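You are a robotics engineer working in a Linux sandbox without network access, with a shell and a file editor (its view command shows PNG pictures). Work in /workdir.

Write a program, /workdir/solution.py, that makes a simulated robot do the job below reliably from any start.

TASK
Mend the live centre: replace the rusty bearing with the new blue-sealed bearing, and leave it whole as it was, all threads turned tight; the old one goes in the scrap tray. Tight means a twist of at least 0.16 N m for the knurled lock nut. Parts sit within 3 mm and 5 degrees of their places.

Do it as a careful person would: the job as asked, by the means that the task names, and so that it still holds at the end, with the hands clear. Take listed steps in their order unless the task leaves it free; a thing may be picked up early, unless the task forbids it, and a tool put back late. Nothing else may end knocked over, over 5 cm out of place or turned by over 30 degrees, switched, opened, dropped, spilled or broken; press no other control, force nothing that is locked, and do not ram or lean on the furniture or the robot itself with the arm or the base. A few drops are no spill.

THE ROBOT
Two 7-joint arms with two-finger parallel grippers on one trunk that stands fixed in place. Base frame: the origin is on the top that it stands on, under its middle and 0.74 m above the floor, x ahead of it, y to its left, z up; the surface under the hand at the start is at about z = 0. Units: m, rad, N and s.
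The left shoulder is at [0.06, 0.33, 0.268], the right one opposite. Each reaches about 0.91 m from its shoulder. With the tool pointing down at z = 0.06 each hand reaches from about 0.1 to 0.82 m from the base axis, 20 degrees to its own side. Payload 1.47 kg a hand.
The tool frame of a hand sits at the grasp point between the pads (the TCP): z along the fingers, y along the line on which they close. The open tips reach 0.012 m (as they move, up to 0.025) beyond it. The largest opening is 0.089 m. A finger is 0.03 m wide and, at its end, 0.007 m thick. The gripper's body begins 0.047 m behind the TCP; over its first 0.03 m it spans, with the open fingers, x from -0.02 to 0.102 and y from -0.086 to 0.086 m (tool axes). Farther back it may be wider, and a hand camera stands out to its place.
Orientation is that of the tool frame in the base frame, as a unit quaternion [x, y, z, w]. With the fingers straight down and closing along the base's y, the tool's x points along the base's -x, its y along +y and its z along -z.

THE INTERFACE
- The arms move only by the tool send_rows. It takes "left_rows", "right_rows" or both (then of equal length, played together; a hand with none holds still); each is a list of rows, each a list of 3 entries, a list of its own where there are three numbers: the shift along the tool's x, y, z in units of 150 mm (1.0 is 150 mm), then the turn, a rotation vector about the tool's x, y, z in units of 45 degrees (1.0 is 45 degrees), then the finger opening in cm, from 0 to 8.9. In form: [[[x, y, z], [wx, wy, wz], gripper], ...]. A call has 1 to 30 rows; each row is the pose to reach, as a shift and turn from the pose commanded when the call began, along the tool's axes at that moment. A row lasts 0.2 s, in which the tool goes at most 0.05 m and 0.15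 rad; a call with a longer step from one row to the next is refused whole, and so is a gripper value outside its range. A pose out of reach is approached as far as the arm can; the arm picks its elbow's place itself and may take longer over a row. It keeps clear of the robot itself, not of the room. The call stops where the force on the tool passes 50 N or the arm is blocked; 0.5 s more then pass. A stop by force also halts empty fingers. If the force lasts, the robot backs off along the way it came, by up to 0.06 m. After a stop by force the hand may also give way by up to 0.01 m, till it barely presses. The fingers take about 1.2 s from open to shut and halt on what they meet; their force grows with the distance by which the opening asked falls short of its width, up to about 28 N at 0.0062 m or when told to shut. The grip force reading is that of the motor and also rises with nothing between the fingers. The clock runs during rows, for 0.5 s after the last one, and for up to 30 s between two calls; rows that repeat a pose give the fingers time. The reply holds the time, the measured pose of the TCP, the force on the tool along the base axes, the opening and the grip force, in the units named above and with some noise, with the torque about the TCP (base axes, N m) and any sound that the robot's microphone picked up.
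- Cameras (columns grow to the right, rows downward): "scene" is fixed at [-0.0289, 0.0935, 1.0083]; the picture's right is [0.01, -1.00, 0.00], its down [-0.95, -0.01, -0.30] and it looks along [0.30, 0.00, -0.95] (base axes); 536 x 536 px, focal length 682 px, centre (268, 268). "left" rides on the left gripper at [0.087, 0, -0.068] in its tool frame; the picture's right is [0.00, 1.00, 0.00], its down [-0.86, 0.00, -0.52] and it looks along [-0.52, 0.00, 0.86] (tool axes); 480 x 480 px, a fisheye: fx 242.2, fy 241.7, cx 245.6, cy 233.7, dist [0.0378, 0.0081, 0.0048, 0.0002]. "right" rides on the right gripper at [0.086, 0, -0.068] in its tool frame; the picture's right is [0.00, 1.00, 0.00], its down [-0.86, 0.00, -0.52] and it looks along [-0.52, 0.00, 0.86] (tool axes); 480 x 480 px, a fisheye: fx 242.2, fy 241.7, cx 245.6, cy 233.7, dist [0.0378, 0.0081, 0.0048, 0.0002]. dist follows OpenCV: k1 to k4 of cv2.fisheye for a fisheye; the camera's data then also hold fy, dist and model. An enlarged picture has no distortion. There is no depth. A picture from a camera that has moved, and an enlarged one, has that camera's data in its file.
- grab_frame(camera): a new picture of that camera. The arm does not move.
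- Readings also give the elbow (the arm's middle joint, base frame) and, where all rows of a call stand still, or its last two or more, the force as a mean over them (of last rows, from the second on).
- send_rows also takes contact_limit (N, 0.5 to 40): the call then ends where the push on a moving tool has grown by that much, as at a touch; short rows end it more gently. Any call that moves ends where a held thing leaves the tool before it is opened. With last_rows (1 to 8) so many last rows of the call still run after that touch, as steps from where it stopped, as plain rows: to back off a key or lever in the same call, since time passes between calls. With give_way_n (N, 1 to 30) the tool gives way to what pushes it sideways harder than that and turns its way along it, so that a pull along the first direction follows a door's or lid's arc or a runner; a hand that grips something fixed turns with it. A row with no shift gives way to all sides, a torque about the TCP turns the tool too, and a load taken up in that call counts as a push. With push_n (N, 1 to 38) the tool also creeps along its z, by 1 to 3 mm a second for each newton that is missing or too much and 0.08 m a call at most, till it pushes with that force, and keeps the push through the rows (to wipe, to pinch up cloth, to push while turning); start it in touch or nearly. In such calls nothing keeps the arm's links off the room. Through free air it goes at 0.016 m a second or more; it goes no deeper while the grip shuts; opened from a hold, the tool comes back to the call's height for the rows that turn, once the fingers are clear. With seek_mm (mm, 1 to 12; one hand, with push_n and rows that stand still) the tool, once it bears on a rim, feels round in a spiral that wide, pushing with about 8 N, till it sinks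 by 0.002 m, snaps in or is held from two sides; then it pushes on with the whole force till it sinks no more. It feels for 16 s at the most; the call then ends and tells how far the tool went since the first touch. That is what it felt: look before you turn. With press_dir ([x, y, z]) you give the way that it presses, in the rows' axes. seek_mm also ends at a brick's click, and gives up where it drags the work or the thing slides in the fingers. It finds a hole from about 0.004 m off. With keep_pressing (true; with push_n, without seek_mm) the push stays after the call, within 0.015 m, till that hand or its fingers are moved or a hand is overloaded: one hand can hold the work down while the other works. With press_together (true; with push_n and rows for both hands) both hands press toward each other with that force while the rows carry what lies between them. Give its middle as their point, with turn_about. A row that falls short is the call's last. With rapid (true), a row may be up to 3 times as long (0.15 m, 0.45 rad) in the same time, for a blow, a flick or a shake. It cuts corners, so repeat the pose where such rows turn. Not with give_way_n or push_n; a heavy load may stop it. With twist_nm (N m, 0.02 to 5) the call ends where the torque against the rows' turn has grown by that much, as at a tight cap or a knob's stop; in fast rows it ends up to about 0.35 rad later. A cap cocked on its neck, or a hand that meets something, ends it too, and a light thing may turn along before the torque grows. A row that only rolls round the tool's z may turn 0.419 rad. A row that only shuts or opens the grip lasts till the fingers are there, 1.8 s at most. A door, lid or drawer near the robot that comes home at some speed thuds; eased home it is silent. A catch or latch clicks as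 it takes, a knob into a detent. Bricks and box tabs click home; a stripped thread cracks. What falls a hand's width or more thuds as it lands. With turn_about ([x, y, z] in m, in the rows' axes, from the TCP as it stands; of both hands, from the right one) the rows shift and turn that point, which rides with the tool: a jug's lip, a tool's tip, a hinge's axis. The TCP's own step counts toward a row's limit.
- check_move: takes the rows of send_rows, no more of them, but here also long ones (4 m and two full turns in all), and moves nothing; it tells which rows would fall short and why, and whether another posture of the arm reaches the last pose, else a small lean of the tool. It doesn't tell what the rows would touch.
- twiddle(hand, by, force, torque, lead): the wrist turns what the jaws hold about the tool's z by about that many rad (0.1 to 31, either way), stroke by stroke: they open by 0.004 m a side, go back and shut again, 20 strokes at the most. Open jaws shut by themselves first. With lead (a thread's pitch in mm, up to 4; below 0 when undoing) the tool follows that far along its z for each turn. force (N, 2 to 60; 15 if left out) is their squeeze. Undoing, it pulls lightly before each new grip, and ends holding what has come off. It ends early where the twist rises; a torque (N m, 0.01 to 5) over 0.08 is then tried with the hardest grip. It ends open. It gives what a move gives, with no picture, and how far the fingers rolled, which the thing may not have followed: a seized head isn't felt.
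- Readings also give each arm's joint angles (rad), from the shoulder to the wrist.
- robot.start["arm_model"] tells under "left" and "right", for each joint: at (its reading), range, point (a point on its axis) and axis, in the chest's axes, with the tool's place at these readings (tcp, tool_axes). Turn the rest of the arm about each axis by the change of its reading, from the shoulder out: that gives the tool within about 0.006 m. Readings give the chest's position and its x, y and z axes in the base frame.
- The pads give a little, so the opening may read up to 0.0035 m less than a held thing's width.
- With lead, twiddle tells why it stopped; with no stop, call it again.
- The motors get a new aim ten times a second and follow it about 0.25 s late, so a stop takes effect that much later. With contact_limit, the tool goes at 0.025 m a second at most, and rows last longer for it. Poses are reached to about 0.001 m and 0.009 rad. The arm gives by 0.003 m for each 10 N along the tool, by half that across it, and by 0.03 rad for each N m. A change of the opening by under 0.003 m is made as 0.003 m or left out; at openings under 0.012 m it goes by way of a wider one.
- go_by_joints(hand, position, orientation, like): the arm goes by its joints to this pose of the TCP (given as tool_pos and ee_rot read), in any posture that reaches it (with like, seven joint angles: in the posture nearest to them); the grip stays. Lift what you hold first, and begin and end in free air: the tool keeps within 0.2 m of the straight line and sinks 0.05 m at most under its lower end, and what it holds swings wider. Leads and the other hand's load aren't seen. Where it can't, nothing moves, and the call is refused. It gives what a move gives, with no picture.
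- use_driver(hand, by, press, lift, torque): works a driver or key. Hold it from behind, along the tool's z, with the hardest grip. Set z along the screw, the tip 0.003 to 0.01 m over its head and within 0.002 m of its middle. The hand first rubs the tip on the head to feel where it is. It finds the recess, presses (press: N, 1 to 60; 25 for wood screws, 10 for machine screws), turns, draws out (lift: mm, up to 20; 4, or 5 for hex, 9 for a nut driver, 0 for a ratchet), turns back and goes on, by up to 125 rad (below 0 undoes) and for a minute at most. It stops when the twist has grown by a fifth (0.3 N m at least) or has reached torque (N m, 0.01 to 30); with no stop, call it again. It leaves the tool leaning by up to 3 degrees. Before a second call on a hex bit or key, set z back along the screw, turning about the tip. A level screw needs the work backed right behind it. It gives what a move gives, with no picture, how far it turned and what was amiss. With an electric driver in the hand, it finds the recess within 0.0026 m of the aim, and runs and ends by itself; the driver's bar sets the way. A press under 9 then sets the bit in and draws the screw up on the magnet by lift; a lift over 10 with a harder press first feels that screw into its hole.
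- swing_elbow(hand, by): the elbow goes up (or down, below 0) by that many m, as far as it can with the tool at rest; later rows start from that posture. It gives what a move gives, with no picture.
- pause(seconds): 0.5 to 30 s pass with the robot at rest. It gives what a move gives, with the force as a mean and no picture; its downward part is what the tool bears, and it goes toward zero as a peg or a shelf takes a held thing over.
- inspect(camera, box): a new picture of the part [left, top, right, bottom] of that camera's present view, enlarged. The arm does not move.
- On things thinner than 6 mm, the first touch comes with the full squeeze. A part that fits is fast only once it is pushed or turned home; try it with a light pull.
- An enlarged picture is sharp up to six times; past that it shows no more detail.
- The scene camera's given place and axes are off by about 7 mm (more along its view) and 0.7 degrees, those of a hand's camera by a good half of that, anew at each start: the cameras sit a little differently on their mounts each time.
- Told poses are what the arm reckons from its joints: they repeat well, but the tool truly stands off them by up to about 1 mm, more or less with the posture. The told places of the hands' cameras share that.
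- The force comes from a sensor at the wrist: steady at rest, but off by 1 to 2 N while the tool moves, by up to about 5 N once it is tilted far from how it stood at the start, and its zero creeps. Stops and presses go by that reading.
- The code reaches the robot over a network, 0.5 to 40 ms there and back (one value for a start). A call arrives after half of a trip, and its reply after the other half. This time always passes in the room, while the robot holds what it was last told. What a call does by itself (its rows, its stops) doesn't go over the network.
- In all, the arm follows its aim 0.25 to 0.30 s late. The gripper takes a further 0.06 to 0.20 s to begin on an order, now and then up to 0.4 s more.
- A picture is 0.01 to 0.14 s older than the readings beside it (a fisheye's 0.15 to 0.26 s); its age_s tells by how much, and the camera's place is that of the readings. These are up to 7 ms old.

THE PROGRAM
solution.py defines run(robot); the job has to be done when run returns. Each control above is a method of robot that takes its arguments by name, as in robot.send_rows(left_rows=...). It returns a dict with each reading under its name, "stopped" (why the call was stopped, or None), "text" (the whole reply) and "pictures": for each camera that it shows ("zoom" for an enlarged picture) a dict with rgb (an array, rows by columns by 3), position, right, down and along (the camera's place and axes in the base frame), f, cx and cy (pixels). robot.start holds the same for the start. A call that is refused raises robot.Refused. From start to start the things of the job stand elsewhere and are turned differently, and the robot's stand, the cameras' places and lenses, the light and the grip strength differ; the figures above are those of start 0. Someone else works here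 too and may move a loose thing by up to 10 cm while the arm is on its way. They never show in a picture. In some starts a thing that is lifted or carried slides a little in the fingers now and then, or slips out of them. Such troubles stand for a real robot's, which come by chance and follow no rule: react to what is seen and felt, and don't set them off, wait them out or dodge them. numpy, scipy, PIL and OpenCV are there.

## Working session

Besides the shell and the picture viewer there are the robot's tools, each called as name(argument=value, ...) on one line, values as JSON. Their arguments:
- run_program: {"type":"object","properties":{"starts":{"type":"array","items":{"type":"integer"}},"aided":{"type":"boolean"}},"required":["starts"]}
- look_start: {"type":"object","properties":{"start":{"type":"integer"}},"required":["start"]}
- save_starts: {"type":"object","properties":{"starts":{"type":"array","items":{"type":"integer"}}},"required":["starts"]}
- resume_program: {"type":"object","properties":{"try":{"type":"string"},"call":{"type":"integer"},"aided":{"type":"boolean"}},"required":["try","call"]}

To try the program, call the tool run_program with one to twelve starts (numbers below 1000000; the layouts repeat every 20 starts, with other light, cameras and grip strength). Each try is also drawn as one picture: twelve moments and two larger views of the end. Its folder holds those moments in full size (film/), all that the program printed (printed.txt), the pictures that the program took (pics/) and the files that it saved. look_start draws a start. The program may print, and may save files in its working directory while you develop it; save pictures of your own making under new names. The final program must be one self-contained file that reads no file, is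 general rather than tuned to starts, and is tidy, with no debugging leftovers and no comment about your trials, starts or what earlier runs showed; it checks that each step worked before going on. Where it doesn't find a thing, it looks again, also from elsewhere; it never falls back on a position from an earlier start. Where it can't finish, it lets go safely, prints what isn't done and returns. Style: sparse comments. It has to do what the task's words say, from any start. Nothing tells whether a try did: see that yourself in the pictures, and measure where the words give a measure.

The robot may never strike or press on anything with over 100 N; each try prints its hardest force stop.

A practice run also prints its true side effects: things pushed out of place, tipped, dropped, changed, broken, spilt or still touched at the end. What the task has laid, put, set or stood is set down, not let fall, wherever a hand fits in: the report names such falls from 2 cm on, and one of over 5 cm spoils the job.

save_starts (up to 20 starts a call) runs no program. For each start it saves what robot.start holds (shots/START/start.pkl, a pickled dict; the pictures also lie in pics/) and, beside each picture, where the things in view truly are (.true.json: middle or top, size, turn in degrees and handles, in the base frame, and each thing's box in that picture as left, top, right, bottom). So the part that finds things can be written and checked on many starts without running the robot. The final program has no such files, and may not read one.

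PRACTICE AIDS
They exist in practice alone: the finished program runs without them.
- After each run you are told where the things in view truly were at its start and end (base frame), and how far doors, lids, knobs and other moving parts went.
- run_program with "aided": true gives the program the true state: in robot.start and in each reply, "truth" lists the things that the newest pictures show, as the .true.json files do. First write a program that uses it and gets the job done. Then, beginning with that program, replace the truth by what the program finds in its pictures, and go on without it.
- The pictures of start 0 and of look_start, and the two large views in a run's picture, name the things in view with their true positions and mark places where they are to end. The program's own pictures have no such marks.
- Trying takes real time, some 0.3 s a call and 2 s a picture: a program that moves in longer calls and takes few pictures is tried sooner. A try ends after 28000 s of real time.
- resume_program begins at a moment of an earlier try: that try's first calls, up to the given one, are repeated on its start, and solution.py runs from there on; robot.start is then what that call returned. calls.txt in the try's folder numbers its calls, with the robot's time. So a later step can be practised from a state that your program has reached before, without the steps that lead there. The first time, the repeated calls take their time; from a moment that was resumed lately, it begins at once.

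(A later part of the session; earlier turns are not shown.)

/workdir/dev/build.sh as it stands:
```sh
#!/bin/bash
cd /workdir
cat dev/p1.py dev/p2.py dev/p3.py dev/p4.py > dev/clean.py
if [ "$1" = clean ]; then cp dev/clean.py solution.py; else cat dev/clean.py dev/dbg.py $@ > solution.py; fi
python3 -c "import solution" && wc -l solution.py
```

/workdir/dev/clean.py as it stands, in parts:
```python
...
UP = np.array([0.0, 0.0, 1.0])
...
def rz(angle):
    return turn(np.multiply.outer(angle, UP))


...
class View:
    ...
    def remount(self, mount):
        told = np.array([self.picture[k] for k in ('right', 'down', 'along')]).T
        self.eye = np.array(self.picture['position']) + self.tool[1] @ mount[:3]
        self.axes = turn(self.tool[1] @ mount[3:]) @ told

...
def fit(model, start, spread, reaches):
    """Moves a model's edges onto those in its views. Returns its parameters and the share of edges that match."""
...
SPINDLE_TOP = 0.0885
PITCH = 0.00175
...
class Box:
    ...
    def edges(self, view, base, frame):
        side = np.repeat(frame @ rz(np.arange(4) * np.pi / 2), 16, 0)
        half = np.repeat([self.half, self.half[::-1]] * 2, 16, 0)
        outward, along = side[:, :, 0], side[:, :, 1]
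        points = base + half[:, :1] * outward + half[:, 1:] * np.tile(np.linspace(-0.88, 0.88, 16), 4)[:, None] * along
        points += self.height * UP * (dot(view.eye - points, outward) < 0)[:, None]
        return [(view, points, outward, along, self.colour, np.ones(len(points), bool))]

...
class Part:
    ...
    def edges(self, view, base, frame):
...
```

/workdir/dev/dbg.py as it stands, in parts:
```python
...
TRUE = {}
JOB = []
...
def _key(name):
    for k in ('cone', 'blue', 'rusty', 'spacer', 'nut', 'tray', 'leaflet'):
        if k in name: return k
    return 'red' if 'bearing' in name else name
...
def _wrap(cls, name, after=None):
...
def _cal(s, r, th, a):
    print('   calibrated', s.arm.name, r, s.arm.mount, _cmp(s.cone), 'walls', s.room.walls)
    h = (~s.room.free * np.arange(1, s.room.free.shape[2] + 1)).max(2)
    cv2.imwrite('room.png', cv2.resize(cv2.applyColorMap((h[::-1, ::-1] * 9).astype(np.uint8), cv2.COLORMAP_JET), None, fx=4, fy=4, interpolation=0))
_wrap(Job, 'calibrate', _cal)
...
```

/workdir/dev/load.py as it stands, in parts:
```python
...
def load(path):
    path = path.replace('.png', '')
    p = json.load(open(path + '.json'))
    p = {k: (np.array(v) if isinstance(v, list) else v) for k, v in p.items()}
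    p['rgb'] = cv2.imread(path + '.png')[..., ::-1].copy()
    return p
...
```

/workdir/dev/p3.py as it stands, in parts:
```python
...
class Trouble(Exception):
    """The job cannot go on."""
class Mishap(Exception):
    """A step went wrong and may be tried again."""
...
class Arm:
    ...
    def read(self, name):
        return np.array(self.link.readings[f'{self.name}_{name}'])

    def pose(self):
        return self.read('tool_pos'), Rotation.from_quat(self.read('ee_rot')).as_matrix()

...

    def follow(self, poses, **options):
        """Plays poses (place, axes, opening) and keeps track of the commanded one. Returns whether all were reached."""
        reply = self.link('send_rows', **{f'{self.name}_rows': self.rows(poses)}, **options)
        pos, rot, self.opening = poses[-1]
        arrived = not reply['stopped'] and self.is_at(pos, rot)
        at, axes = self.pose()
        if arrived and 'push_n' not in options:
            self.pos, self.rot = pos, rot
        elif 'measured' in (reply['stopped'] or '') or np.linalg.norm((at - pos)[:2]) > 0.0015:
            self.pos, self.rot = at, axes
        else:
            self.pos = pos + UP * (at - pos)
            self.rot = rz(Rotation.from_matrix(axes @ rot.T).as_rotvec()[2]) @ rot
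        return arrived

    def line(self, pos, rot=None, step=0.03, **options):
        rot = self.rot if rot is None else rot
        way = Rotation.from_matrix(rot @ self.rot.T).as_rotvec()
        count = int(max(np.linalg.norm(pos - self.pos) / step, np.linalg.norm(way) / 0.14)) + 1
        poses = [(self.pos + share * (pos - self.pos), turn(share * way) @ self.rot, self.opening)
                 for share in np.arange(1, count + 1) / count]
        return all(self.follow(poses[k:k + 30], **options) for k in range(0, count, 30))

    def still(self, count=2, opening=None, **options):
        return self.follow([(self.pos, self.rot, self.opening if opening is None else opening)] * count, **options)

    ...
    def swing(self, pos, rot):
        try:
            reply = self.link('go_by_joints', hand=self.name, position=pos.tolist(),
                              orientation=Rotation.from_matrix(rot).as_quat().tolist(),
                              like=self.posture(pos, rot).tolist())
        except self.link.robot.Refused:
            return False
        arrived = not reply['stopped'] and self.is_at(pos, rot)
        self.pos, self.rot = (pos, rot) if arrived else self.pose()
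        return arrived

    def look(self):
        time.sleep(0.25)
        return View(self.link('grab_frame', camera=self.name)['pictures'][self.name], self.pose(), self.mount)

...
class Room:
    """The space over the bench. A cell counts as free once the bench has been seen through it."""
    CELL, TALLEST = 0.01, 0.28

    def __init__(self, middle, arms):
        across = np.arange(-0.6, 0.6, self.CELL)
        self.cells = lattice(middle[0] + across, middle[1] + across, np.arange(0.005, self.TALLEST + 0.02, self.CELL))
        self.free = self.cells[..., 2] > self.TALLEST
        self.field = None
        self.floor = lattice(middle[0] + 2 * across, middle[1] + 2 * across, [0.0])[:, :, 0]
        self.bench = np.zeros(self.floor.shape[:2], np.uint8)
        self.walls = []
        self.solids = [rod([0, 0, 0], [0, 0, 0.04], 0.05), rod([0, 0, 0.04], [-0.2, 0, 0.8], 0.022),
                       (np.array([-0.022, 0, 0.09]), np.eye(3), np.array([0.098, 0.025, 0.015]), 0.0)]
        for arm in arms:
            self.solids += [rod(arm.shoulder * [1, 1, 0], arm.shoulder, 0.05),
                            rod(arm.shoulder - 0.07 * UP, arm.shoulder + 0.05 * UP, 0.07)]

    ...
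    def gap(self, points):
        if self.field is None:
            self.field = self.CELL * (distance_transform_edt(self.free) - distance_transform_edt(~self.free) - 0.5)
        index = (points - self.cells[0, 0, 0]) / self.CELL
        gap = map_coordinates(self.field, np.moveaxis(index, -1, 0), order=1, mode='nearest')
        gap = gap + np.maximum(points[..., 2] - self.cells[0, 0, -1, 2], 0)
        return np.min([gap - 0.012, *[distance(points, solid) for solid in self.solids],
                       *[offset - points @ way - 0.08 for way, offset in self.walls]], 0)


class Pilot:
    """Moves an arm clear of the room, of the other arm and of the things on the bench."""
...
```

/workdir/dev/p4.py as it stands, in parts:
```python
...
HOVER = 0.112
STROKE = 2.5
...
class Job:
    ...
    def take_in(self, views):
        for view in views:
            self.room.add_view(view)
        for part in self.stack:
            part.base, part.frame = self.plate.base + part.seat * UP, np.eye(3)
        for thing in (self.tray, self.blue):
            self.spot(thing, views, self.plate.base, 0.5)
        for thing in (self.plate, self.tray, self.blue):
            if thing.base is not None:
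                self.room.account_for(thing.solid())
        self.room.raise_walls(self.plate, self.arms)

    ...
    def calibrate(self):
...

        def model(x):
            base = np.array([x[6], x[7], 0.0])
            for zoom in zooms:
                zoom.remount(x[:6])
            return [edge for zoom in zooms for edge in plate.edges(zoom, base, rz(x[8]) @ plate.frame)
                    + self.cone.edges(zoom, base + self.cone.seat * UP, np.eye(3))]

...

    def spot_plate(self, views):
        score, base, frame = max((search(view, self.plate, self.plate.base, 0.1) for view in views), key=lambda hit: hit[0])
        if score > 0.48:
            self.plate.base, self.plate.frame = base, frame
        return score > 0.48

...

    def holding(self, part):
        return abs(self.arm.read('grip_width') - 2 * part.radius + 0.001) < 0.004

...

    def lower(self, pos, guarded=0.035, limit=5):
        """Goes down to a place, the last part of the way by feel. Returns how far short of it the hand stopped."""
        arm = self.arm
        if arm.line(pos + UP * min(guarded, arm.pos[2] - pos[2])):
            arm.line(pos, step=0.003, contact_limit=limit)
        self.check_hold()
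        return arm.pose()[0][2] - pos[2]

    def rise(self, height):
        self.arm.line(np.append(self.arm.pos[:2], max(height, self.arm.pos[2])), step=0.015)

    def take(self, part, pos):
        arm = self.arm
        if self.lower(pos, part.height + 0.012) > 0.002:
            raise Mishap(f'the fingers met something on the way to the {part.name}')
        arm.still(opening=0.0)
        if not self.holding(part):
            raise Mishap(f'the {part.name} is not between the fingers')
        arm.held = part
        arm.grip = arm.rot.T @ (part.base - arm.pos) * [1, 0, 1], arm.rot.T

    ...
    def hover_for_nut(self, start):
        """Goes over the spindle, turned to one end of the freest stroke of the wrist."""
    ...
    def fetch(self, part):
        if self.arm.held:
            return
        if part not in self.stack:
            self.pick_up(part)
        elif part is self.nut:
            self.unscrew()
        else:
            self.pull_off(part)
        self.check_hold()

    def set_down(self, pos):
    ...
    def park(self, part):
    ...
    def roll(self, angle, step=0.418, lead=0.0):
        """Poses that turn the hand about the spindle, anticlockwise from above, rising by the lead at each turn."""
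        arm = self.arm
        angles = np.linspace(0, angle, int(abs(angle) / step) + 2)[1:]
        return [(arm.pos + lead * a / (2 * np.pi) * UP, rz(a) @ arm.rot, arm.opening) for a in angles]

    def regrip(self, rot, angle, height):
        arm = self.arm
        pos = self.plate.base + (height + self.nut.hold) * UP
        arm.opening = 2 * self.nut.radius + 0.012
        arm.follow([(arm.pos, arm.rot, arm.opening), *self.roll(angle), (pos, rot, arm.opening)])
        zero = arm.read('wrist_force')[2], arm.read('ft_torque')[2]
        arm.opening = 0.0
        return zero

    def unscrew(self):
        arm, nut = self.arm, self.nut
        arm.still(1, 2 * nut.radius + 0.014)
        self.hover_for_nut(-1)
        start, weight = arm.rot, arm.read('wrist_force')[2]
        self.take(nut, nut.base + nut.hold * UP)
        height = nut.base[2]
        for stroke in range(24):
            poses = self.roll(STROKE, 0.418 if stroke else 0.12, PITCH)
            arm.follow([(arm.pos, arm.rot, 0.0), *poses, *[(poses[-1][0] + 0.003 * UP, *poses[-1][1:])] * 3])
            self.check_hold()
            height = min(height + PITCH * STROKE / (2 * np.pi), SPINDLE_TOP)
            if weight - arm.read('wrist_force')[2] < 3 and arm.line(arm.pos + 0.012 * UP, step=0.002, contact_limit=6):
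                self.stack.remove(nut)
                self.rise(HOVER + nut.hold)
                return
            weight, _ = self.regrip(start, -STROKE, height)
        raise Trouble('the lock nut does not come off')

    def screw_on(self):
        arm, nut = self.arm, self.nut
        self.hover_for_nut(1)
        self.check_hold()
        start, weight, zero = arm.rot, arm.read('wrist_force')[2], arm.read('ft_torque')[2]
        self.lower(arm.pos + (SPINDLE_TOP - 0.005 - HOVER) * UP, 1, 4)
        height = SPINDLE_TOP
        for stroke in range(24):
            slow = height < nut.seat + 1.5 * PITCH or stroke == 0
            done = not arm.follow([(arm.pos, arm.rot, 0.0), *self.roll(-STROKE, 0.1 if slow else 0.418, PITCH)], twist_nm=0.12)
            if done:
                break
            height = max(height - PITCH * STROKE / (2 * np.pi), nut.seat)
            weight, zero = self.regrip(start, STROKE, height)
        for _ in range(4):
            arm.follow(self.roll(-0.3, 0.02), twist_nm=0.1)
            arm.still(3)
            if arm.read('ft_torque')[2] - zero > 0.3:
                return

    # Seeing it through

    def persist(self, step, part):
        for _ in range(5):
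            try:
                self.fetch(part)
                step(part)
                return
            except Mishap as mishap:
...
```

View /workdir/pics/m1.png

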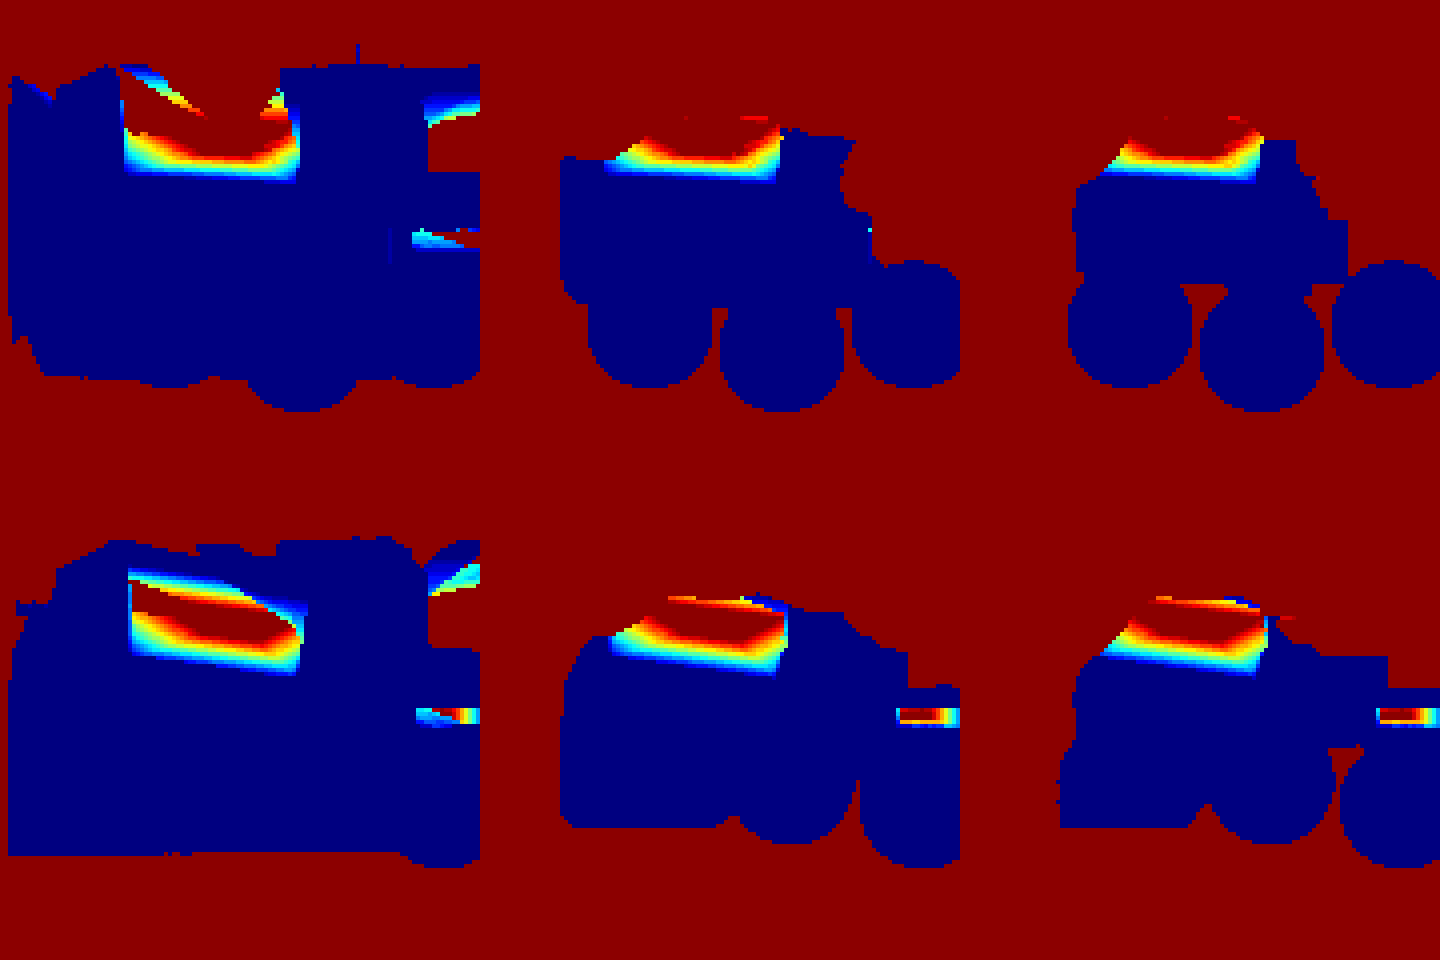

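```bash
cd /workdir; python3 - <<'EOF'
s=open('dev/p3.py').read()
s=s.replace('''    """The space over the bench. A cell counts as free once the bench has been seen through it."""''',
'''    """The space over the bench. A cell is free if the bench was seen through it, or if nothing could hold it up."""''')
s=s.replace("""        self.field = None
        self.floor =""","""        for foot in (np.zeros(3), *[arm.shoulder for arm in arms]):
            self.free |= np.linalg.norm((self.cells - foot)[..., :2], axis=-1) < 0.16
        self.field = None
        self.floor =""")
s=s.replace("""            self.field = self.CELL * (distance_transform_edt(self.free) - distance_transform_edt(~self.free) - 0.5)
""","""            free = self.free | (distance_transform_edt(np.logical_or.accumulate(self.free, axis=2)) > 6)
            self.field = self.CELL * (distance_transform_edt(free) - distance_transform_edt(~free) - 0.5)
""")
s=s.replace('''    def follow(self, poses, **options):''','''    def grips(self, part):
        return abs(self.read('grip_width') - 2 * part.radius + 0.001) < 0.004

    def check_hold(self):
        if self.held and not self.opening and not self.grips(self.held):
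            part, self.held = self.held, None
            part.base = self.pos * [1, 1, 0]
            raise Mishap(f'the {part.name} has slipped out')

    def follow(self, poses, **options):''')
s=s.replace("""@ rot
        return arrived
""","""@ rot
        self.check_hold()
        return arrived
""")
s=s.replace("""else self.pose()
        return arrived
""","""else self.pose()
        self.check_hold()
        return arrived
""")
open('dev/p3.py','w').write(s)

s=open('dev/p4.py').read()
a=s.index("    def holding(self, part):"); b=s.index("    def lower(self")
s=s[:a]+s[b:]
s=s.replace("        self.check_hold()\n        return arm.pose()","        return arm.pose()")
import re
s=re.sub(r" +self\.check_hold\(\)\n","",s)
s=s.replace("self.holding(part)","arm.grips(part)")
s=s.replace("""        if not (arm.held and arm.grips(part)):
            arm.held = None
""","""        if not arm.held:
""")
# calibration split
a=s.index("        def model(x):\n            base = np.array([x[6]"); b=s.index("    def spot_plate")
s=s[:a]+'''        self.zooms = zooms
        share = self.fit_mount(0.02, (0.012, 0.008, 0.005, 0.003, 0.0015, 0.0015))
        if share < 0.4:
            raise Trouble('the live centre does not look as it should')
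        for view in views:
            view.remount(arm.mount)
        self.take_in(views)
        return share

    def fit_mount(self, doubt, reaches):
        arm, plate = self.arm, self.plate

        def model(x):
            base = np.array([x[6], x[7], 0.0])
            for zoom in self.zooms:
                zoom.remount(x[:6])
            return [edge for zoom in self.zooms for edge in plate.edges(zoom, base, rz(x[8]) @ plate.frame)
                    + self.cone.edges(zoom, base + self.cone.seat * UP, np.eye(3))]

        spread = np.array([0.004] * 3 + [0.008] * 3 + [doubt, doubt, 0.2])
        x, share = fit(model, [*arm.mount, *plate.base[:2], 0], spread, reaches)
        arm.mount, plate.frame = x[:6], rz(x[8]) @ plate.frame
        self.set_axis(np.array([x[6], x[7], 0.0]))
        return share

    def set_axis(self, base):
        self.plate.base = base
        for part in self.stack:
            part.base, part.frame = base + part.seat * UP, np.eye(3)

'''+s[b:]
s=s.replace("""        for part in self.stack:
            part.base, part.frame = self.plate.base + part.seat * UP, np.eye(3)
        for thing in (self.tray""","""        self.set_axis(self.plate.base)
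        for thing in (self.tray""")
a=s.index("    def regrip(self"); b=s.index("    # Seeing it through")
s=s[:a]+'''    def regrip(self, rot, angle, height):
        """Opens the hand, turns it back and shuts it on the nut again. Returns the force and twist while it was open."""
        arm = self.arm
        arm.opening = 2 * self.nut.radius + 0.012
        pos = self.plate.base + (height + self.nut.hold) * UP
        arm.follow([(arm.pos, arm.rot, arm.opening), *self.roll(angle), (pos, rot, arm.opening)])
        zero = arm.read('wrist_force')[2], arm.read('ft_torque')[2]
        arm.still(1, 0.0)
        return zero

    def unscrew(self):
        arm, nut = self.arm, self.nut
        arm.still(1, 2 * nut.radius + 0.014)
        self.hover_for_nut(-1)
        start, weight = arm.rot, arm.read('wrist_force')[2]
        self.take(nut, nut.base + nut.hold * UP)
        height, centres = nut.base[2], []
        for stroke in range(24):
            before = arm.pose()[0]
            poses = self.roll(STROKE, 0.418 if stroke else 0.12, PITCH)
            arm.follow([*poses, *[(poses[-1][0] + 0.003 * UP, *poses[-1][1:])] * 3])
            height = min(height + PITCH * STROKE / (2 * np.pi), SPINDLE_TOP)
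            if weight - arm.read('wrist_force')[2] < 3 and arm.line(arm.pos + 0.012 * UP, step=0.002, contact_limit=6):
                self.stack.remove(nut)
                arm.grip = nut.hold * UP, arm.rot.T
                self.fit_mount(1e-6, (0.003, 0.0015, 0.0015))
                self.rise(HOVER + nut.hold)
                return
            # A nut that sits off the hand's axis leads the hand round the spindle's.
            after, rot = arm.pose()
            chord = start[:, 0] - rot[:, 0]
            offset = (after - before) @ chord / (chord @ chord)
            centres.append((before + after + offset * (start[:, 0] + rot[:, 0])) / 2)
            self.set_axis(np.mean(centres[len(centres) // 2:], 0) * [1, 1, 0])
            weight, _ = self.regrip(start, -STROKE, height)
        raise Trouble('the lock nut does not come off')

    def screw_on(self):
        arm, nut = self.arm, self.nut
        self.hover_for_nut(1)
        start, weight, zero = arm.rot, arm.read('wrist_force')[2], arm.read('ft_torque')[2]
        self.lower(arm.pos + (SPINDLE_TOP - 0.005 - HOVER) * UP, 1, 4)
        height = SPINDLE_TOP
        for stroke in range(24):
            slow = height < nut.seat + 1.5 * PITCH or stroke == 0
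            done = not arm.follow(self.roll(-STROKE, 0.1 if slow else 0.418, PITCH), twist_nm=0.12)
            if done:
                break
            height = max(height - PITCH * STROKE / (2 * np.pi), nut.seat)
            weight, zero = self.regrip(start, STROKE, height)
        for _ in range(4):
            arm.follow(self.roll(-0.3, 0.02), twist_nm=0.1)
            arm.still(3)
            if arm.read('ft_torque')[2] - zero > 0.3:
                return

'''+s[b:]
s=s.replace("""        if part is self.nut:
            self.screw_on()
""","""        if part is self.nut:
            if abs(arm.grip[1][0, 2]) > 0.05:
                self.park(part)
                raise Mishap('the lock nut has to be taken from straight above')
            self.screw_on()
""")
open('dev/p4.py','w').write(s)

s=open('dev/dbg.py').read()
s=s.replace("""    h = (~s.room.free * np.arange(1, s.room.free.shape[2] + 1)).max(2)
""","""    s.room.gap(np.zeros((1, 3)))
    h = ((s.room.field < 0) * np.arange(1, s.room.free.shape[2] + 1)).max(2)
""")
s+='''
_wrap(Job, 'fit_mount', lambda s, r, th, a: print('   mount', r, s.arm.mount, s.plate.base))
def save_state(j):
    a = j.arm
    d = dict(things=[(t.base, t.frame) for t in j.things], stack=[j.things.index(t) for t in j.stack], arm=a.name,
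             arms=[(b.mount, b.pos, b.rot, b.opening, b.held and j.things.index(b.held), b.grip) for b in j.arms],
             free=np.packbits(j.room.free), walls=j.room.walls, mid=j.room.cells[0, 0, 0] + 0.6, model=j.link.readings['arm_model'], left=j.link.calls_left,
             readings={k: v for k, v in j.link.readings.items() if k != 'pictures'})
    pickle.dump(d, open('state_%d.pkl' % (1500 - j.link.calls_left), 'wb'))
def load_state(robot, f):
    d = pickle.load(open(f, 'rb'))
    class Shim:
        start = dict(d['readings'], **robot.start)
        def __getattr__(s, k): return getattr(robot, k)
    j = Job(Shim()); j.link.calls_left = d['left']
    for t, (b, fr) in zip(j.things, d['things']): t.base, t.frame = b, fr
    j.stack = [j.things[k] for k in d['stack']]
    for b, (m, p, r, o, h, g) in zip(j.arms, d['arms']): b.mount, b.pos, b.rot, b.opening, b.held, b.grip = m, p, r, o, h and j.things[h], g
    j.arm, idle = sorted(j.arms, key=lambda b: b.name != d['arm'])
    j.room = Room(d['mid'], j.arms); j.room.free = np.unpackbits(d['free'])[:j.room.free.size].reshape(j.room.free.shape) > 0; j.room.walls = d['walls']
    j.pilot = Pilot(j.arm, idle, j.room, j.things); j.zooms = []
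    return j
def peek(j, tag=''):
    j.arm.look(); a = j.arm
    if a.held:
        pos, rot = a.pose(); t = TRUE.get(_key(a.held.name))
        mid = pos + rot @ (a.grip[0] + a.grip[1][:, 2] * a.held.height / 2)
        print('   PEEK', tag, a.held.name, 'true-expected (tool axes, mm)', np.round(rot.T @ (t['centre'] - mid) * 1000, 1), 'tilt', t['tilt'], 'z', t['foot_top_z'], '@%.0f' % t['clock'])
_fetch = Job.fetch
def _newfetch(self, part):
    save_state(self); _fetch(self, part); save_state(self)
Job.fetch = _newfetch
_hover = Pilot.hover
def _newhover(self, *a, **k):
    r = _hover(self, *a, **k)
    if self.arm.held and 'truth' in self.arm.link.readings: peek(JOB[0])
    return r
Pilot.hover = _newhover
'''
open('dev/dbg.py','w').write(s)
EOF
dev/build.sh
```

```text
1080 solution.py
```

run_program(starts=[0,5,8,14], aided=true)

```text
start 0: the program ran to its end; ended at 319 s after 204 calls; force stops 0; side effects: centre bearing is still touched; picture: runs/008_start0/film.png
truly, at the start (base frame, m): blue-sealed bearing middle [0.338, 0.219, 0.006], turned 20.0 degrees; cone head middle [0.26, 0.16, 0.076], turned -90.0 degrees; centre scrap top [0.26, -0.14, 0.004], turned -90.0 degrees; leaflet middle [0.524, 0.221, 0.133], turned -93.0 degrees; scrap tray middle [0.26, -0.14, 0.014], turned -90.0 degrees
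truly, at the end (base frame, m): blue-sealed bearing middle [0.261, 0.16, 0.2], turned -6.0 degrees; brass spacer middle [0.333, -0.015, 0.009], turned -90.0 degrees; red-sealed bearing middle [0.355, 0.391, 0.006], turned 0.0 degrees; cone head middle [0.144, 0.009, 0.044], turned -90.0 degrees; knurled lock nut middle [0.276, 0.031, 0.007], turned 21.0 degrees; rusty bearing middle [0.261, -0.138, 0.01], turned -112.0 degrees; centre scrap top [0.26, -0.14, 0.004], turned -90.0 degrees; leaflet middle [0.524, 0.221, 0.133], turned -93.0 degrees; scrap tray middle [0.26, -0.14, 0.014], turned -90.0 degrees; leaflet middle [0.539, -0.53, 0.133], turned -90.0 degrees
eat.
>> recover blue bearing t=296 #186
      #187 297.7 send4 p=[0.2601, 0.1603, 0.1398] yaw=158 tilt=0.1 F=[0.4, 0.1, -0.8] Tz=-0.010 w=0.0416  
>> fit_on blue bearing t=298 #187
      #188 298.6 go_b p=[0.2602, 0.1599, 0.1703] yaw=158 tilt=0.0 F=[0.4, -0.2, -1.1] Tz=0.000 w=0.0416  
      #189 299.3 go_b p=[0.2603, 0.1599, 0.1701] yaw=158 tilt=0.0 F=[0.4, -0.2, -1.0] Tz=0.000 w=0.0416  
      #190 300.2 go_b p=[0.2598, 0.1597, 0.1393] yaw=158 tilt=0.0 F=[0.3, 0.0, -0.9] Tz=-0.010 w=0.0416  
   hover left [0.2601 0.1599 0.1395] strain 0.00 q [ 0.726 -0.635 -0.021  2.866 -0.016  0.909 -2.813]
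   PEEK  blue bearing true-expected (tool axes, mm) [-1.4 -0.2 -0.2] tilt 12 z [0.107, 0.129] @300
      #193 301.3 send1 p=[0.2598, 0.1599, 0.1395] yaw=158 tilt=0.0 F=[0.2, -0.3, -0.9] Tz=-0.010 w=0.0416  
      #194 305.9 send27 p=[0.26, 0.16, 0.086] yaw=158 tilt=0.1 F=[0.1, -0.4, 0.4] Tz=0.010 w=0.0416 {'contact_limit': 6} stopped in row 20 (left hand): the force on the tool changed
Trying again: the blue bearing does not go down to its seat.
>> recover blue bearing t=306 #194
      #195 307.2 send4 p=[0.2598, 0.1599, 0.14] yaw=158 tilt=0.1 F=[0.3, -0.3, -1.1] Tz=0.000 w=0.0416  
>> fit_on blue bearing t=307 #195
      #196 308.1 go_b p=[0.26, 0.1596, 0.1703] yaw=158 tilt=0.1 F=[0.1, -0.2, -1.3] Tz=0.000 w=0.0416  
      #197 308.9 go_b p=[0.26, 0.1598, 0.17] yaw=158 tilt=0.0 F=[0.2, -0.4, -1.1] Tz=0.000 w=0.0416  
      #198 309.8 go_b p=[0.2604, 0.1597, 0.1393] yaw=158 tilt=0.1 F=[0.0, -0.2, -0.9] Tz=0.000 w=0.0416  
   hover left [0.2601 0.1599 0.1395] strain 0.00 q [ 0.742 -0.634 -0.038  2.866 -0.03   0.908 -2.805]
   PEEK  blue bearing true-expected (tool axes, mm) [-0.8 -0.4 -0.2] tilt 12 z [0.106, 0.129] @310
      #201 310.9 send1 p=[0.2603, 0.1598, 0.1393] yaw=158 tilt=0.1 F=[0.0, -0.2, -0.8] Tz=0.000 w=0.0416  
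      #202 315.4 send27 p=[0.2599, 0.1598, 0.0858] yaw=158 tilt=0.1 F=[0.4, -0.5, -0.6] Tz=0.020 w=0.0416 {'contact_limit': 6} stopped in row 20 (left hand): the force on the tool changed
Trying again: the blue bearing does not go down to its seat.
>> recover blue bearing t=315 #202
      #203 316.8 send4 p=[0.2596, 0.1602, 0.1405] yaw=158 tilt=0.1 F=[0.2, -0.2, -1.0] Tz=-0.010 w=0.0416  
Giving up: the blue bearing could not be handled. Not done: fit the blue bearing; fit the spacer; fit the red bearing; fit the lock nut; fit the cone head.
      #204 318.6 send6 p=[0.2598, 0.1602, 0.221] yaw=158 tilt=0.1 F=[0.3, -0.1, -0.9] Tz=-0.010 w=0.0416

start 5: the program ran to its end; ended at 284 s after 224 calls; force stops 0; side effects: none; picture: runs/008_start5/film.png
truly, at the start (base frame, m): blue-sealed bearing middle [0.102, 0.205, 0.006], turned 125.0 degrees; cone head middle [0.21, 0.01, 0.076], turned -90.0 degrees; centre scrap top [0.21, -0.29, 0.004], turned -90.0 degrees; leaflet middle [0.508, 0.06, 0.133], turned -85.0 degrees; scrap tray middle [0.21, -0.29, 0.014], turned -90.0 degrees
truly, at the end (base frame, m): blue-sealed bearing middle [0.102, 0.205, 0.006], turned 125.0 degrees; brass spacer middle [0.107, 0.09, 0.009], turned -158.0 degrees; red-sealed bearing middle [0.313, 0.089, 0.006], turned -135.0 degrees; cone head middle [0.235, 0.199, 0.044], turned -90.0 degrees; knurled lock nut middle [0.314, -0.069, 0.007], turned 4.0 degrees; rusty bearing middle [0.216, -0.288, 0.01], turned -114.0 degrees; centre scrap top [0.213, -0.29, 0.004], turned -90.0 degrees; scrap tray middle [0.213, -0.29, 0.014], turned -90.0 degrees; blue valve middle [0.22, -0.46, 0.038], turned -90.0 degrees; red valve middle [0.22, -0.52,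 0.038], turned -90.0 degrees; valve block middle [0.22, -0.52, 0.008], turned -90.0 degrees; yellow valve middle [0.22, -0.58, 0.038], turned -90.0 degrees
.6 send1 p=[0.2182, -0.2877, 0.3293] yaw=69 tilt=17.0 F=[0.4, 0.1, -0.1] Tz=0.000 w=0.0660  
>> pick_up blue bearing t=278 #197
      #198 278.4 send1 p=[0.2182, -0.2877, 0.3293] yaw=69 tilt=17.0 F=[0.5, 0.1, -0.1] Tz=0.000 w=0.0660  
      REFUSED go_by_joints it found no way there; nothing moved
      REFUSED go_by_joints it found no way there; nothing moved
      REFUSED go_by_joints it found no way there; nothing moved
      REFUSED go_by_joints it found no way there; nothing moved
      REFUSED go_by_joints it found no way there; nothing moved
      REFUSED go_by_joints it found no way there; nothing moved
      REFUSED go_by_joints it found no way there; nothing moved
      REFUSED go_by_joints it found no way there; nothing moved
      REFUSED go_by_joints it found no way there; nothing moved
      REFUSED go_by_joints it found no way there; nothing moved
Trying again: the hand cannot get there.
>> recover blue bearing t=278 #208
      #209 279.6 send1 p=[0.2182, -0.2877, 0.3293] yaw=69 tilt=17.0 F=[0.5, 0.1, -0.1] Tz=0.000 w=0.0660  
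      #210 280.4 send1 p=[0.2182, -0.2877, 0.3293] yaw=69 tilt=17.0 F=[0.5, 0.0, -0.2] Tz=0.000 w=0.0660  
>> pick_up blue bearing t=280 #210
      #211 281.2 send1 p=[0.2182, -0.2877, 0.3293] yaw=69 tilt=17.0 F=[0.5, 0.0, -0.2] Tz=0.000 w=0.0660  
      REFUSED go_by_joints it found no way there; nothing moved
      REFUSED go_by_joints it found no way there; nothing moved
      REFUSED go_by_joints it found no way there; nothing moved
      REFUSED go_by_joints it found no way there; nothing moved
      REFUSED go_by_joints it found no way there; nothing moved
      REFUSED go_by_joints it found no way there; nothing moved
      REFUSED go_by_joints it found no way there; nothing moved
      REFUSED go_by_joints it found no way there; nothing moved
      REFUSED go_by_joints it found no way there; nothing moved
      REFUSED go_by_joints it found no way there; nothing moved
Trying again: the hand cannot get there.
>> recover blue bearing t=281 #221
      #222 282.4 send1 p=[0.2182, -0.2877, 0.3293] yaw=69 tilt=17.0 F=[0.5, 0.0, -0.1] Tz=0.000 w=0.0660  
      #223 283.1 send1 p=[0.2182, -0.2877, 0.3293] yaw=69 tilt=17.0 F=[0.7, 0.2, -0.2] Tz=0.000 w=0.0660  
Giving up: the blue bearing could not be handled. Not done: fit the blue bearing; fit the spacer; fit the red bearing; fit the lock nut; fit the cone head.
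      #224 283.9 send1 p=[0.2182, -0.2877, 0.3293] yaw=69 tilt=17.0 F=[0.5, 0.0, -0.1] Tz=0.000 w=0.0660

start 8: the program ran to its end; ended at 541 s after 411 calls; force stops 0; side effects: none; picture: runs/008_start8/film.png
truly, at the start (base frame, m): blue-sealed bearing middle [0.163, 0.048, 0.006], turned -150.0 degrees; cone head middle [0.21, -0.09, 0.076], turned -90.0 degrees; centre scrap top [0.21, -0.39, 0.004], turned -90.0 degrees; leaflet middle [0.475, -0.079, 0.133], turned -106.0 degrees; blue valve middle [0.22, -0.56, 0.038], turned -90.0 degrees; red valve middle [0.22, -0.62, 0.038], turned -90.0 degrees; leaflet middle [0.489, -0.78, 0.133], turned -90.0 degrees; valve block middle [0.22, -0.62, 0.008], turned -90.0 degrees; yellow valve middle [0.22, -0.68, 0.038], turned -90.0 degrees; scrap tray middle [0.21, -0.39, 0.014], turned -90.0 degrees
truly, at the end (base frame, m): blue-sealed bearing middle [0.21, -0.09, 0.042], turned -172.0 degrees; red-sealed bearing middle [0.21, -0.09, 0.072], turned -135.0 degrees; cone head middle [0.283, 0.086, 0.044], turned -90.0 degrees; knurled lock nut middle [0.077, 0.085, 0.007], turned 69.0 degrees; rusty bearing middle [0.21, -0.39, 0.01], turned 159.0 degrees; centre scrap top [0.21, -0.39, 0.004], turned -90.0 degrees; leaflet middle [0.475, -0.079, 0.133], turned -106.0 degrees
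er right [0.0781 0.0847 0.1395] strain 0.05 q [ 1.524 -0.054  0.002  2.374  0.005  0.826  0.737]
   spot lock nut False est [0.0781 0.0847 0.    ] true [0.077, 0.085, 0.007] tilt 0 z [0.0, 0.013] @522 err [ 1.1 -0.3 -0.5]
      #394 525.1 go_b p=[0.1284, -0.0019, 0.3205] yaw=-60 tilt=0.1 F=[0.0, 0.4, 0.0] Tz=0.010 w=0.0540  
   spot lock nut True est [0.0781 0.0822 0.    ] true [0.077, 0.085, 0.007] tilt 0 z [0.0, 0.013] @525 err [ 1.1 -2.8 -0.5]
   pinpoint lock nut 0.690529293484158 est [0.0777 0.0843 0.    ] true [0.077, 0.085, 0.007] tilt 0 z [0.0, 0.013] @525 err [ 0.7 -0.7 -0.5]
      #397 528.4 go_b p=[0.078, 0.0844, 0.1397] yaw=45 tilt=0.1 F=[-0.1, 0.1, 0.1] Tz=0.000 w=0.0540  
   hover right [0.0777 0.0843 0.1395] strain 0.09 q [ 1.52  -0.058  0.007  2.377 -0.002  0.822  0.742]
   spot lock nut False est [0.0777 0.0843 0.    ] true [0.077, 0.085, 0.007] tilt 0 z [0.0, 0.013] @528 err [ 0.7 -0.7 -0.5]
      #400 531.4 go_b p=[0.1278, -0.0026, 0.3205] yaw=-60 tilt=0.2 F=[-0.1, 0.1, -0.2] Tz=0.000 w=0.0540  
   spot lock nut True est [0.0777 0.083  0.    ] true [0.077, 0.085, 0.007] tilt 0 z [0.0, 0.013] @531 err [ 0.7 -2.  -0.5]
   pinpoint lock nut 0.6879041762579055 est [0.078  0.0845 0.    ] true [0.077, 0.085, 0.007] tilt 0 z [0.0, 0.013] @531 err [ 1.  -0.5 -0.5]
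      #403 534.8 go_b p=[0.0784, 0.0844, 0.139] yaw=45 tilt=0.1 F=[-0.5, -0.1, -0.1] Tz=0.000 w=0.0540  
   hover right [0.078  0.0845 0.1395] strain 0.07 q [ 1.524 -0.058  0.003  2.381 -0.002  0.817  0.744]
   spot lock nut False est [0.078  0.0845 0.    ] true [0.077, 0.085, 0.007] tilt 0 z [0.0, 0.013] @535 err [ 1.  -0.5 -0.5]
      #406 537.8 go_b p=[0.1276, -0.002, 0.3205] yaw=-60 tilt=0.2 F=[-0.1, 0.3, -0.1] Tz=0.010 w=0.0540  
   spot lock nut True est [0.078  0.0833 0.    ] true [0.077, 0.085, 0.007] tilt 0 z [0.0, 0.013] @538 err [ 1.  -1.7 -0.5]
   pinpoint lock nut 0.703346434093657 est [0.0779 0.0844 0.    ] true [0.077, 0.085, 0.007] tilt 0 z [0.0, 0.013] @538 err [ 0.9 -0.6 -0.5]
Trying again: the lock nut does not stay in its place.
>> recover lock nut t=538 #408
      #409 539.1 send1 p=[0.1276, -0.0022, 0.3206] yaw=-60 tilt=0.2 F=[-0.3, 0.1, 0.2] Tz=0.000 w=0.0540  
      #410 539.9 send1 p=[0.1276, -0.0022, 0.3207] yaw=-60 tilt=0.2 F=[-0.2, 0.1, 0.1] Tz=0.000 w=0.0540  
Giving up: the lock nut could not be handled. Not done: fit the lock nut; fit the cone head.
      #411 540.7 send1 p=[0.1276, -0.0022, 0.3207] yaw=-60 tilt=0.2 F=[-0.3, 0.0, 0.1] Tz=0.010 w=0.0540

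start 14: the program ran to its end; ended at 500 s after 308 calls; force stops 0; side effects: none; picture: runs/008_start14/film.png
truly, at the start (base frame, m): blue-sealed bearing middle [0.044, 0.141, 0.006], turned 24.0 degrees; cone head middle [0.141, -0.057, 0.076], turned -45.0 degrees; centre scrap top [0.354, -0.269, 0.004], turned -45.0 degrees; leaflet middle [0.355, 0.022, 0.133], turned -35.0 degrees; blue valve middle [0.481, -0.382, 0.038], turned -45.0 degrees; scrap tray middle [0.354, -0.269, 0.014], turned -45.0 degrees; red valve middle [0.523, -0.424, 0.038], turned -45.0 degrees; valve block middle [0.523, -0.424, 0.008], turned -45.0 degrees; yellow valve middle [0.566, -0.466, 0.038], turned -45.0 degrees
truly, at the end (base frame, m): cone head middle [0.141, -0.057, 0.076], turned -90.0 degrees; rusty bearing middle [0.354, -0.269, 0.01], turned -90.0 degrees; centre scrap top [0.354, -0.269, 0.004], turned -45.0 degrees; leaflet middle [0.355, 0.022, 0.133], turned -35.0 degrees; scrap tray middle [0.354, -0.269, 0.014], turned -45.0 degrees
64.1 send3 p=[0.1417, -0.0559, 0.1401] yaw=87 tilt=0.3 F=[0.6, 0.0, -0.8] Tz=-0.020 w=0.0435  
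>> pick_up cone head t=464 #288
      #289 465.5 send1 p=[0.1417, -0.056, 0.1399] yaw=87 tilt=0.3 F=[0.4, 0.1, -0.9] Tz=-0.020 w=0.0757  
      #290 468.1 go_b p=[-0.0329, -0.1298, 0.1618] yaw=45 tilt=0.2 F=[0.5, -0.1, -0.8] Tz=0.000 w=0.0757  
   hover right [-0.033  -0.1291  0.162 ] strain 2.59 q [ 1.957 -0.904  0.051  2.932  0.044  1.108  1.176]
   spot cone head True est [-0.033  -0.1291  0.    ] true [-0.033, -0.13, 0.044] tilt 0 z [0.0, 0.089] @468 err [-0.   0.9  0.5]
   pinpoint cone head 0.9022811344691686 est [-0.0341 -0.1284  0.    ] true [-0.033, -0.13, 0.044] tilt 0 z [0.0, 0.089] @468 err [-1.1  1.6  0.5]
      #294 469.2 send1 p=[-0.0334, -0.1289, 0.1507] yaw=45 tilt=0.1 F=[0.5, -0.1, -0.6] Tz=0.020 w=0.0757  
      #295 475.8 send30 p=[-0.0342, -0.1288, 0.0618] yaw=45 tilt=0.2 F=[1.0, -0.3, -0.5] Tz=0.010 w=0.0757 {'contact_limit': 5} 
      #296 477.1 send4 p=[-0.0341, -0.1287, 0.0498] yaw=45 tilt=0.1 F=[1.0, -0.3, -0.5] Tz=0.000 w=0.0757 {'contact_limit': 5} 
      #297 479.3 send2 p=[-0.0339, -0.1289, 0.0497] yaw=45 tilt=0.1 F=[0.4, -0.7, 0.4] Tz=0.010 w=0.0520  
      #298 481.4 send8 p=[-0.0341, -0.1293, 0.1624] yaw=45 tilt=0.1 F=[0.9, -0.3, -6.6] Tz=0.010 w=0.0520  
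>> fit_on cone head t=481 #298
      #299 482.5 go_b p=[-0.0338, -0.1286, 0.2498] yaw=45 tilt=0.0 F=[0.6, 0.0, -6.7] Tz=0.000 w=0.0520  
      #300 486.7 go_b p=[0.1422, -0.056, 0.25] yaw=180 tilt=0.1 F=[0.6, 0.0, -6.5] Tz=0.000 w=0.0520  
      #301 487.8 go_b p=[0.1421, -0.0558, 0.1619] yaw=180 tilt=0.1 F=[0.8, -0.2, -6.6] Tz=0.010 w=0.0520  
   hover right [ 0.1421 -0.0558  0.162 ] strain 0.00 q [ 1.269 -0.569  0.012  2.754  0.007  0.958 -1.862]
   PEEK  cone head true-expected (tool axes, mm) [ 1.1 -0.2  0.4] tilt 0 z [0.112, 0.201] @488
      #304 488.8 send1 p=[0.1421, -0.0556, 0.1621] yaw=180 tilt=0.1 F=[0.9, -0.3, -6.5] Tz=0.010 w=0.0520  
      #305 495.3 send28 p=[0.1418, -0.0561, 0.082] yaw=-180 tilt=0.2 F=[0.3, -0.2, -6.1] Tz=0.010 w=0.0520 {'contact_limit': 6} stopped in row 28 (right hand): the force on the tool change
      #306 496.7 send2 p=[0.1419, -0.0557, 0.0819] yaw=-180 tilt=0.1 F=[0.9, -0.2, -0.9] Tz=0.000 w=0.0656  
      #307 498.4 send6 p=[0.1417, -0.0558, 0.1619] yaw=-180 tilt=0.1 F=[0.6, -0.3, -0.9] Tz=-0.010 w=0.0656  
The live centre is mended.
      #308 499.8 send4 p=[0.142, -0.0562, 0.2203] yaw=-180 tilt=0.0 F=[0.5, 0.0, -0.9] Tz=0.000 w=0.0656
```

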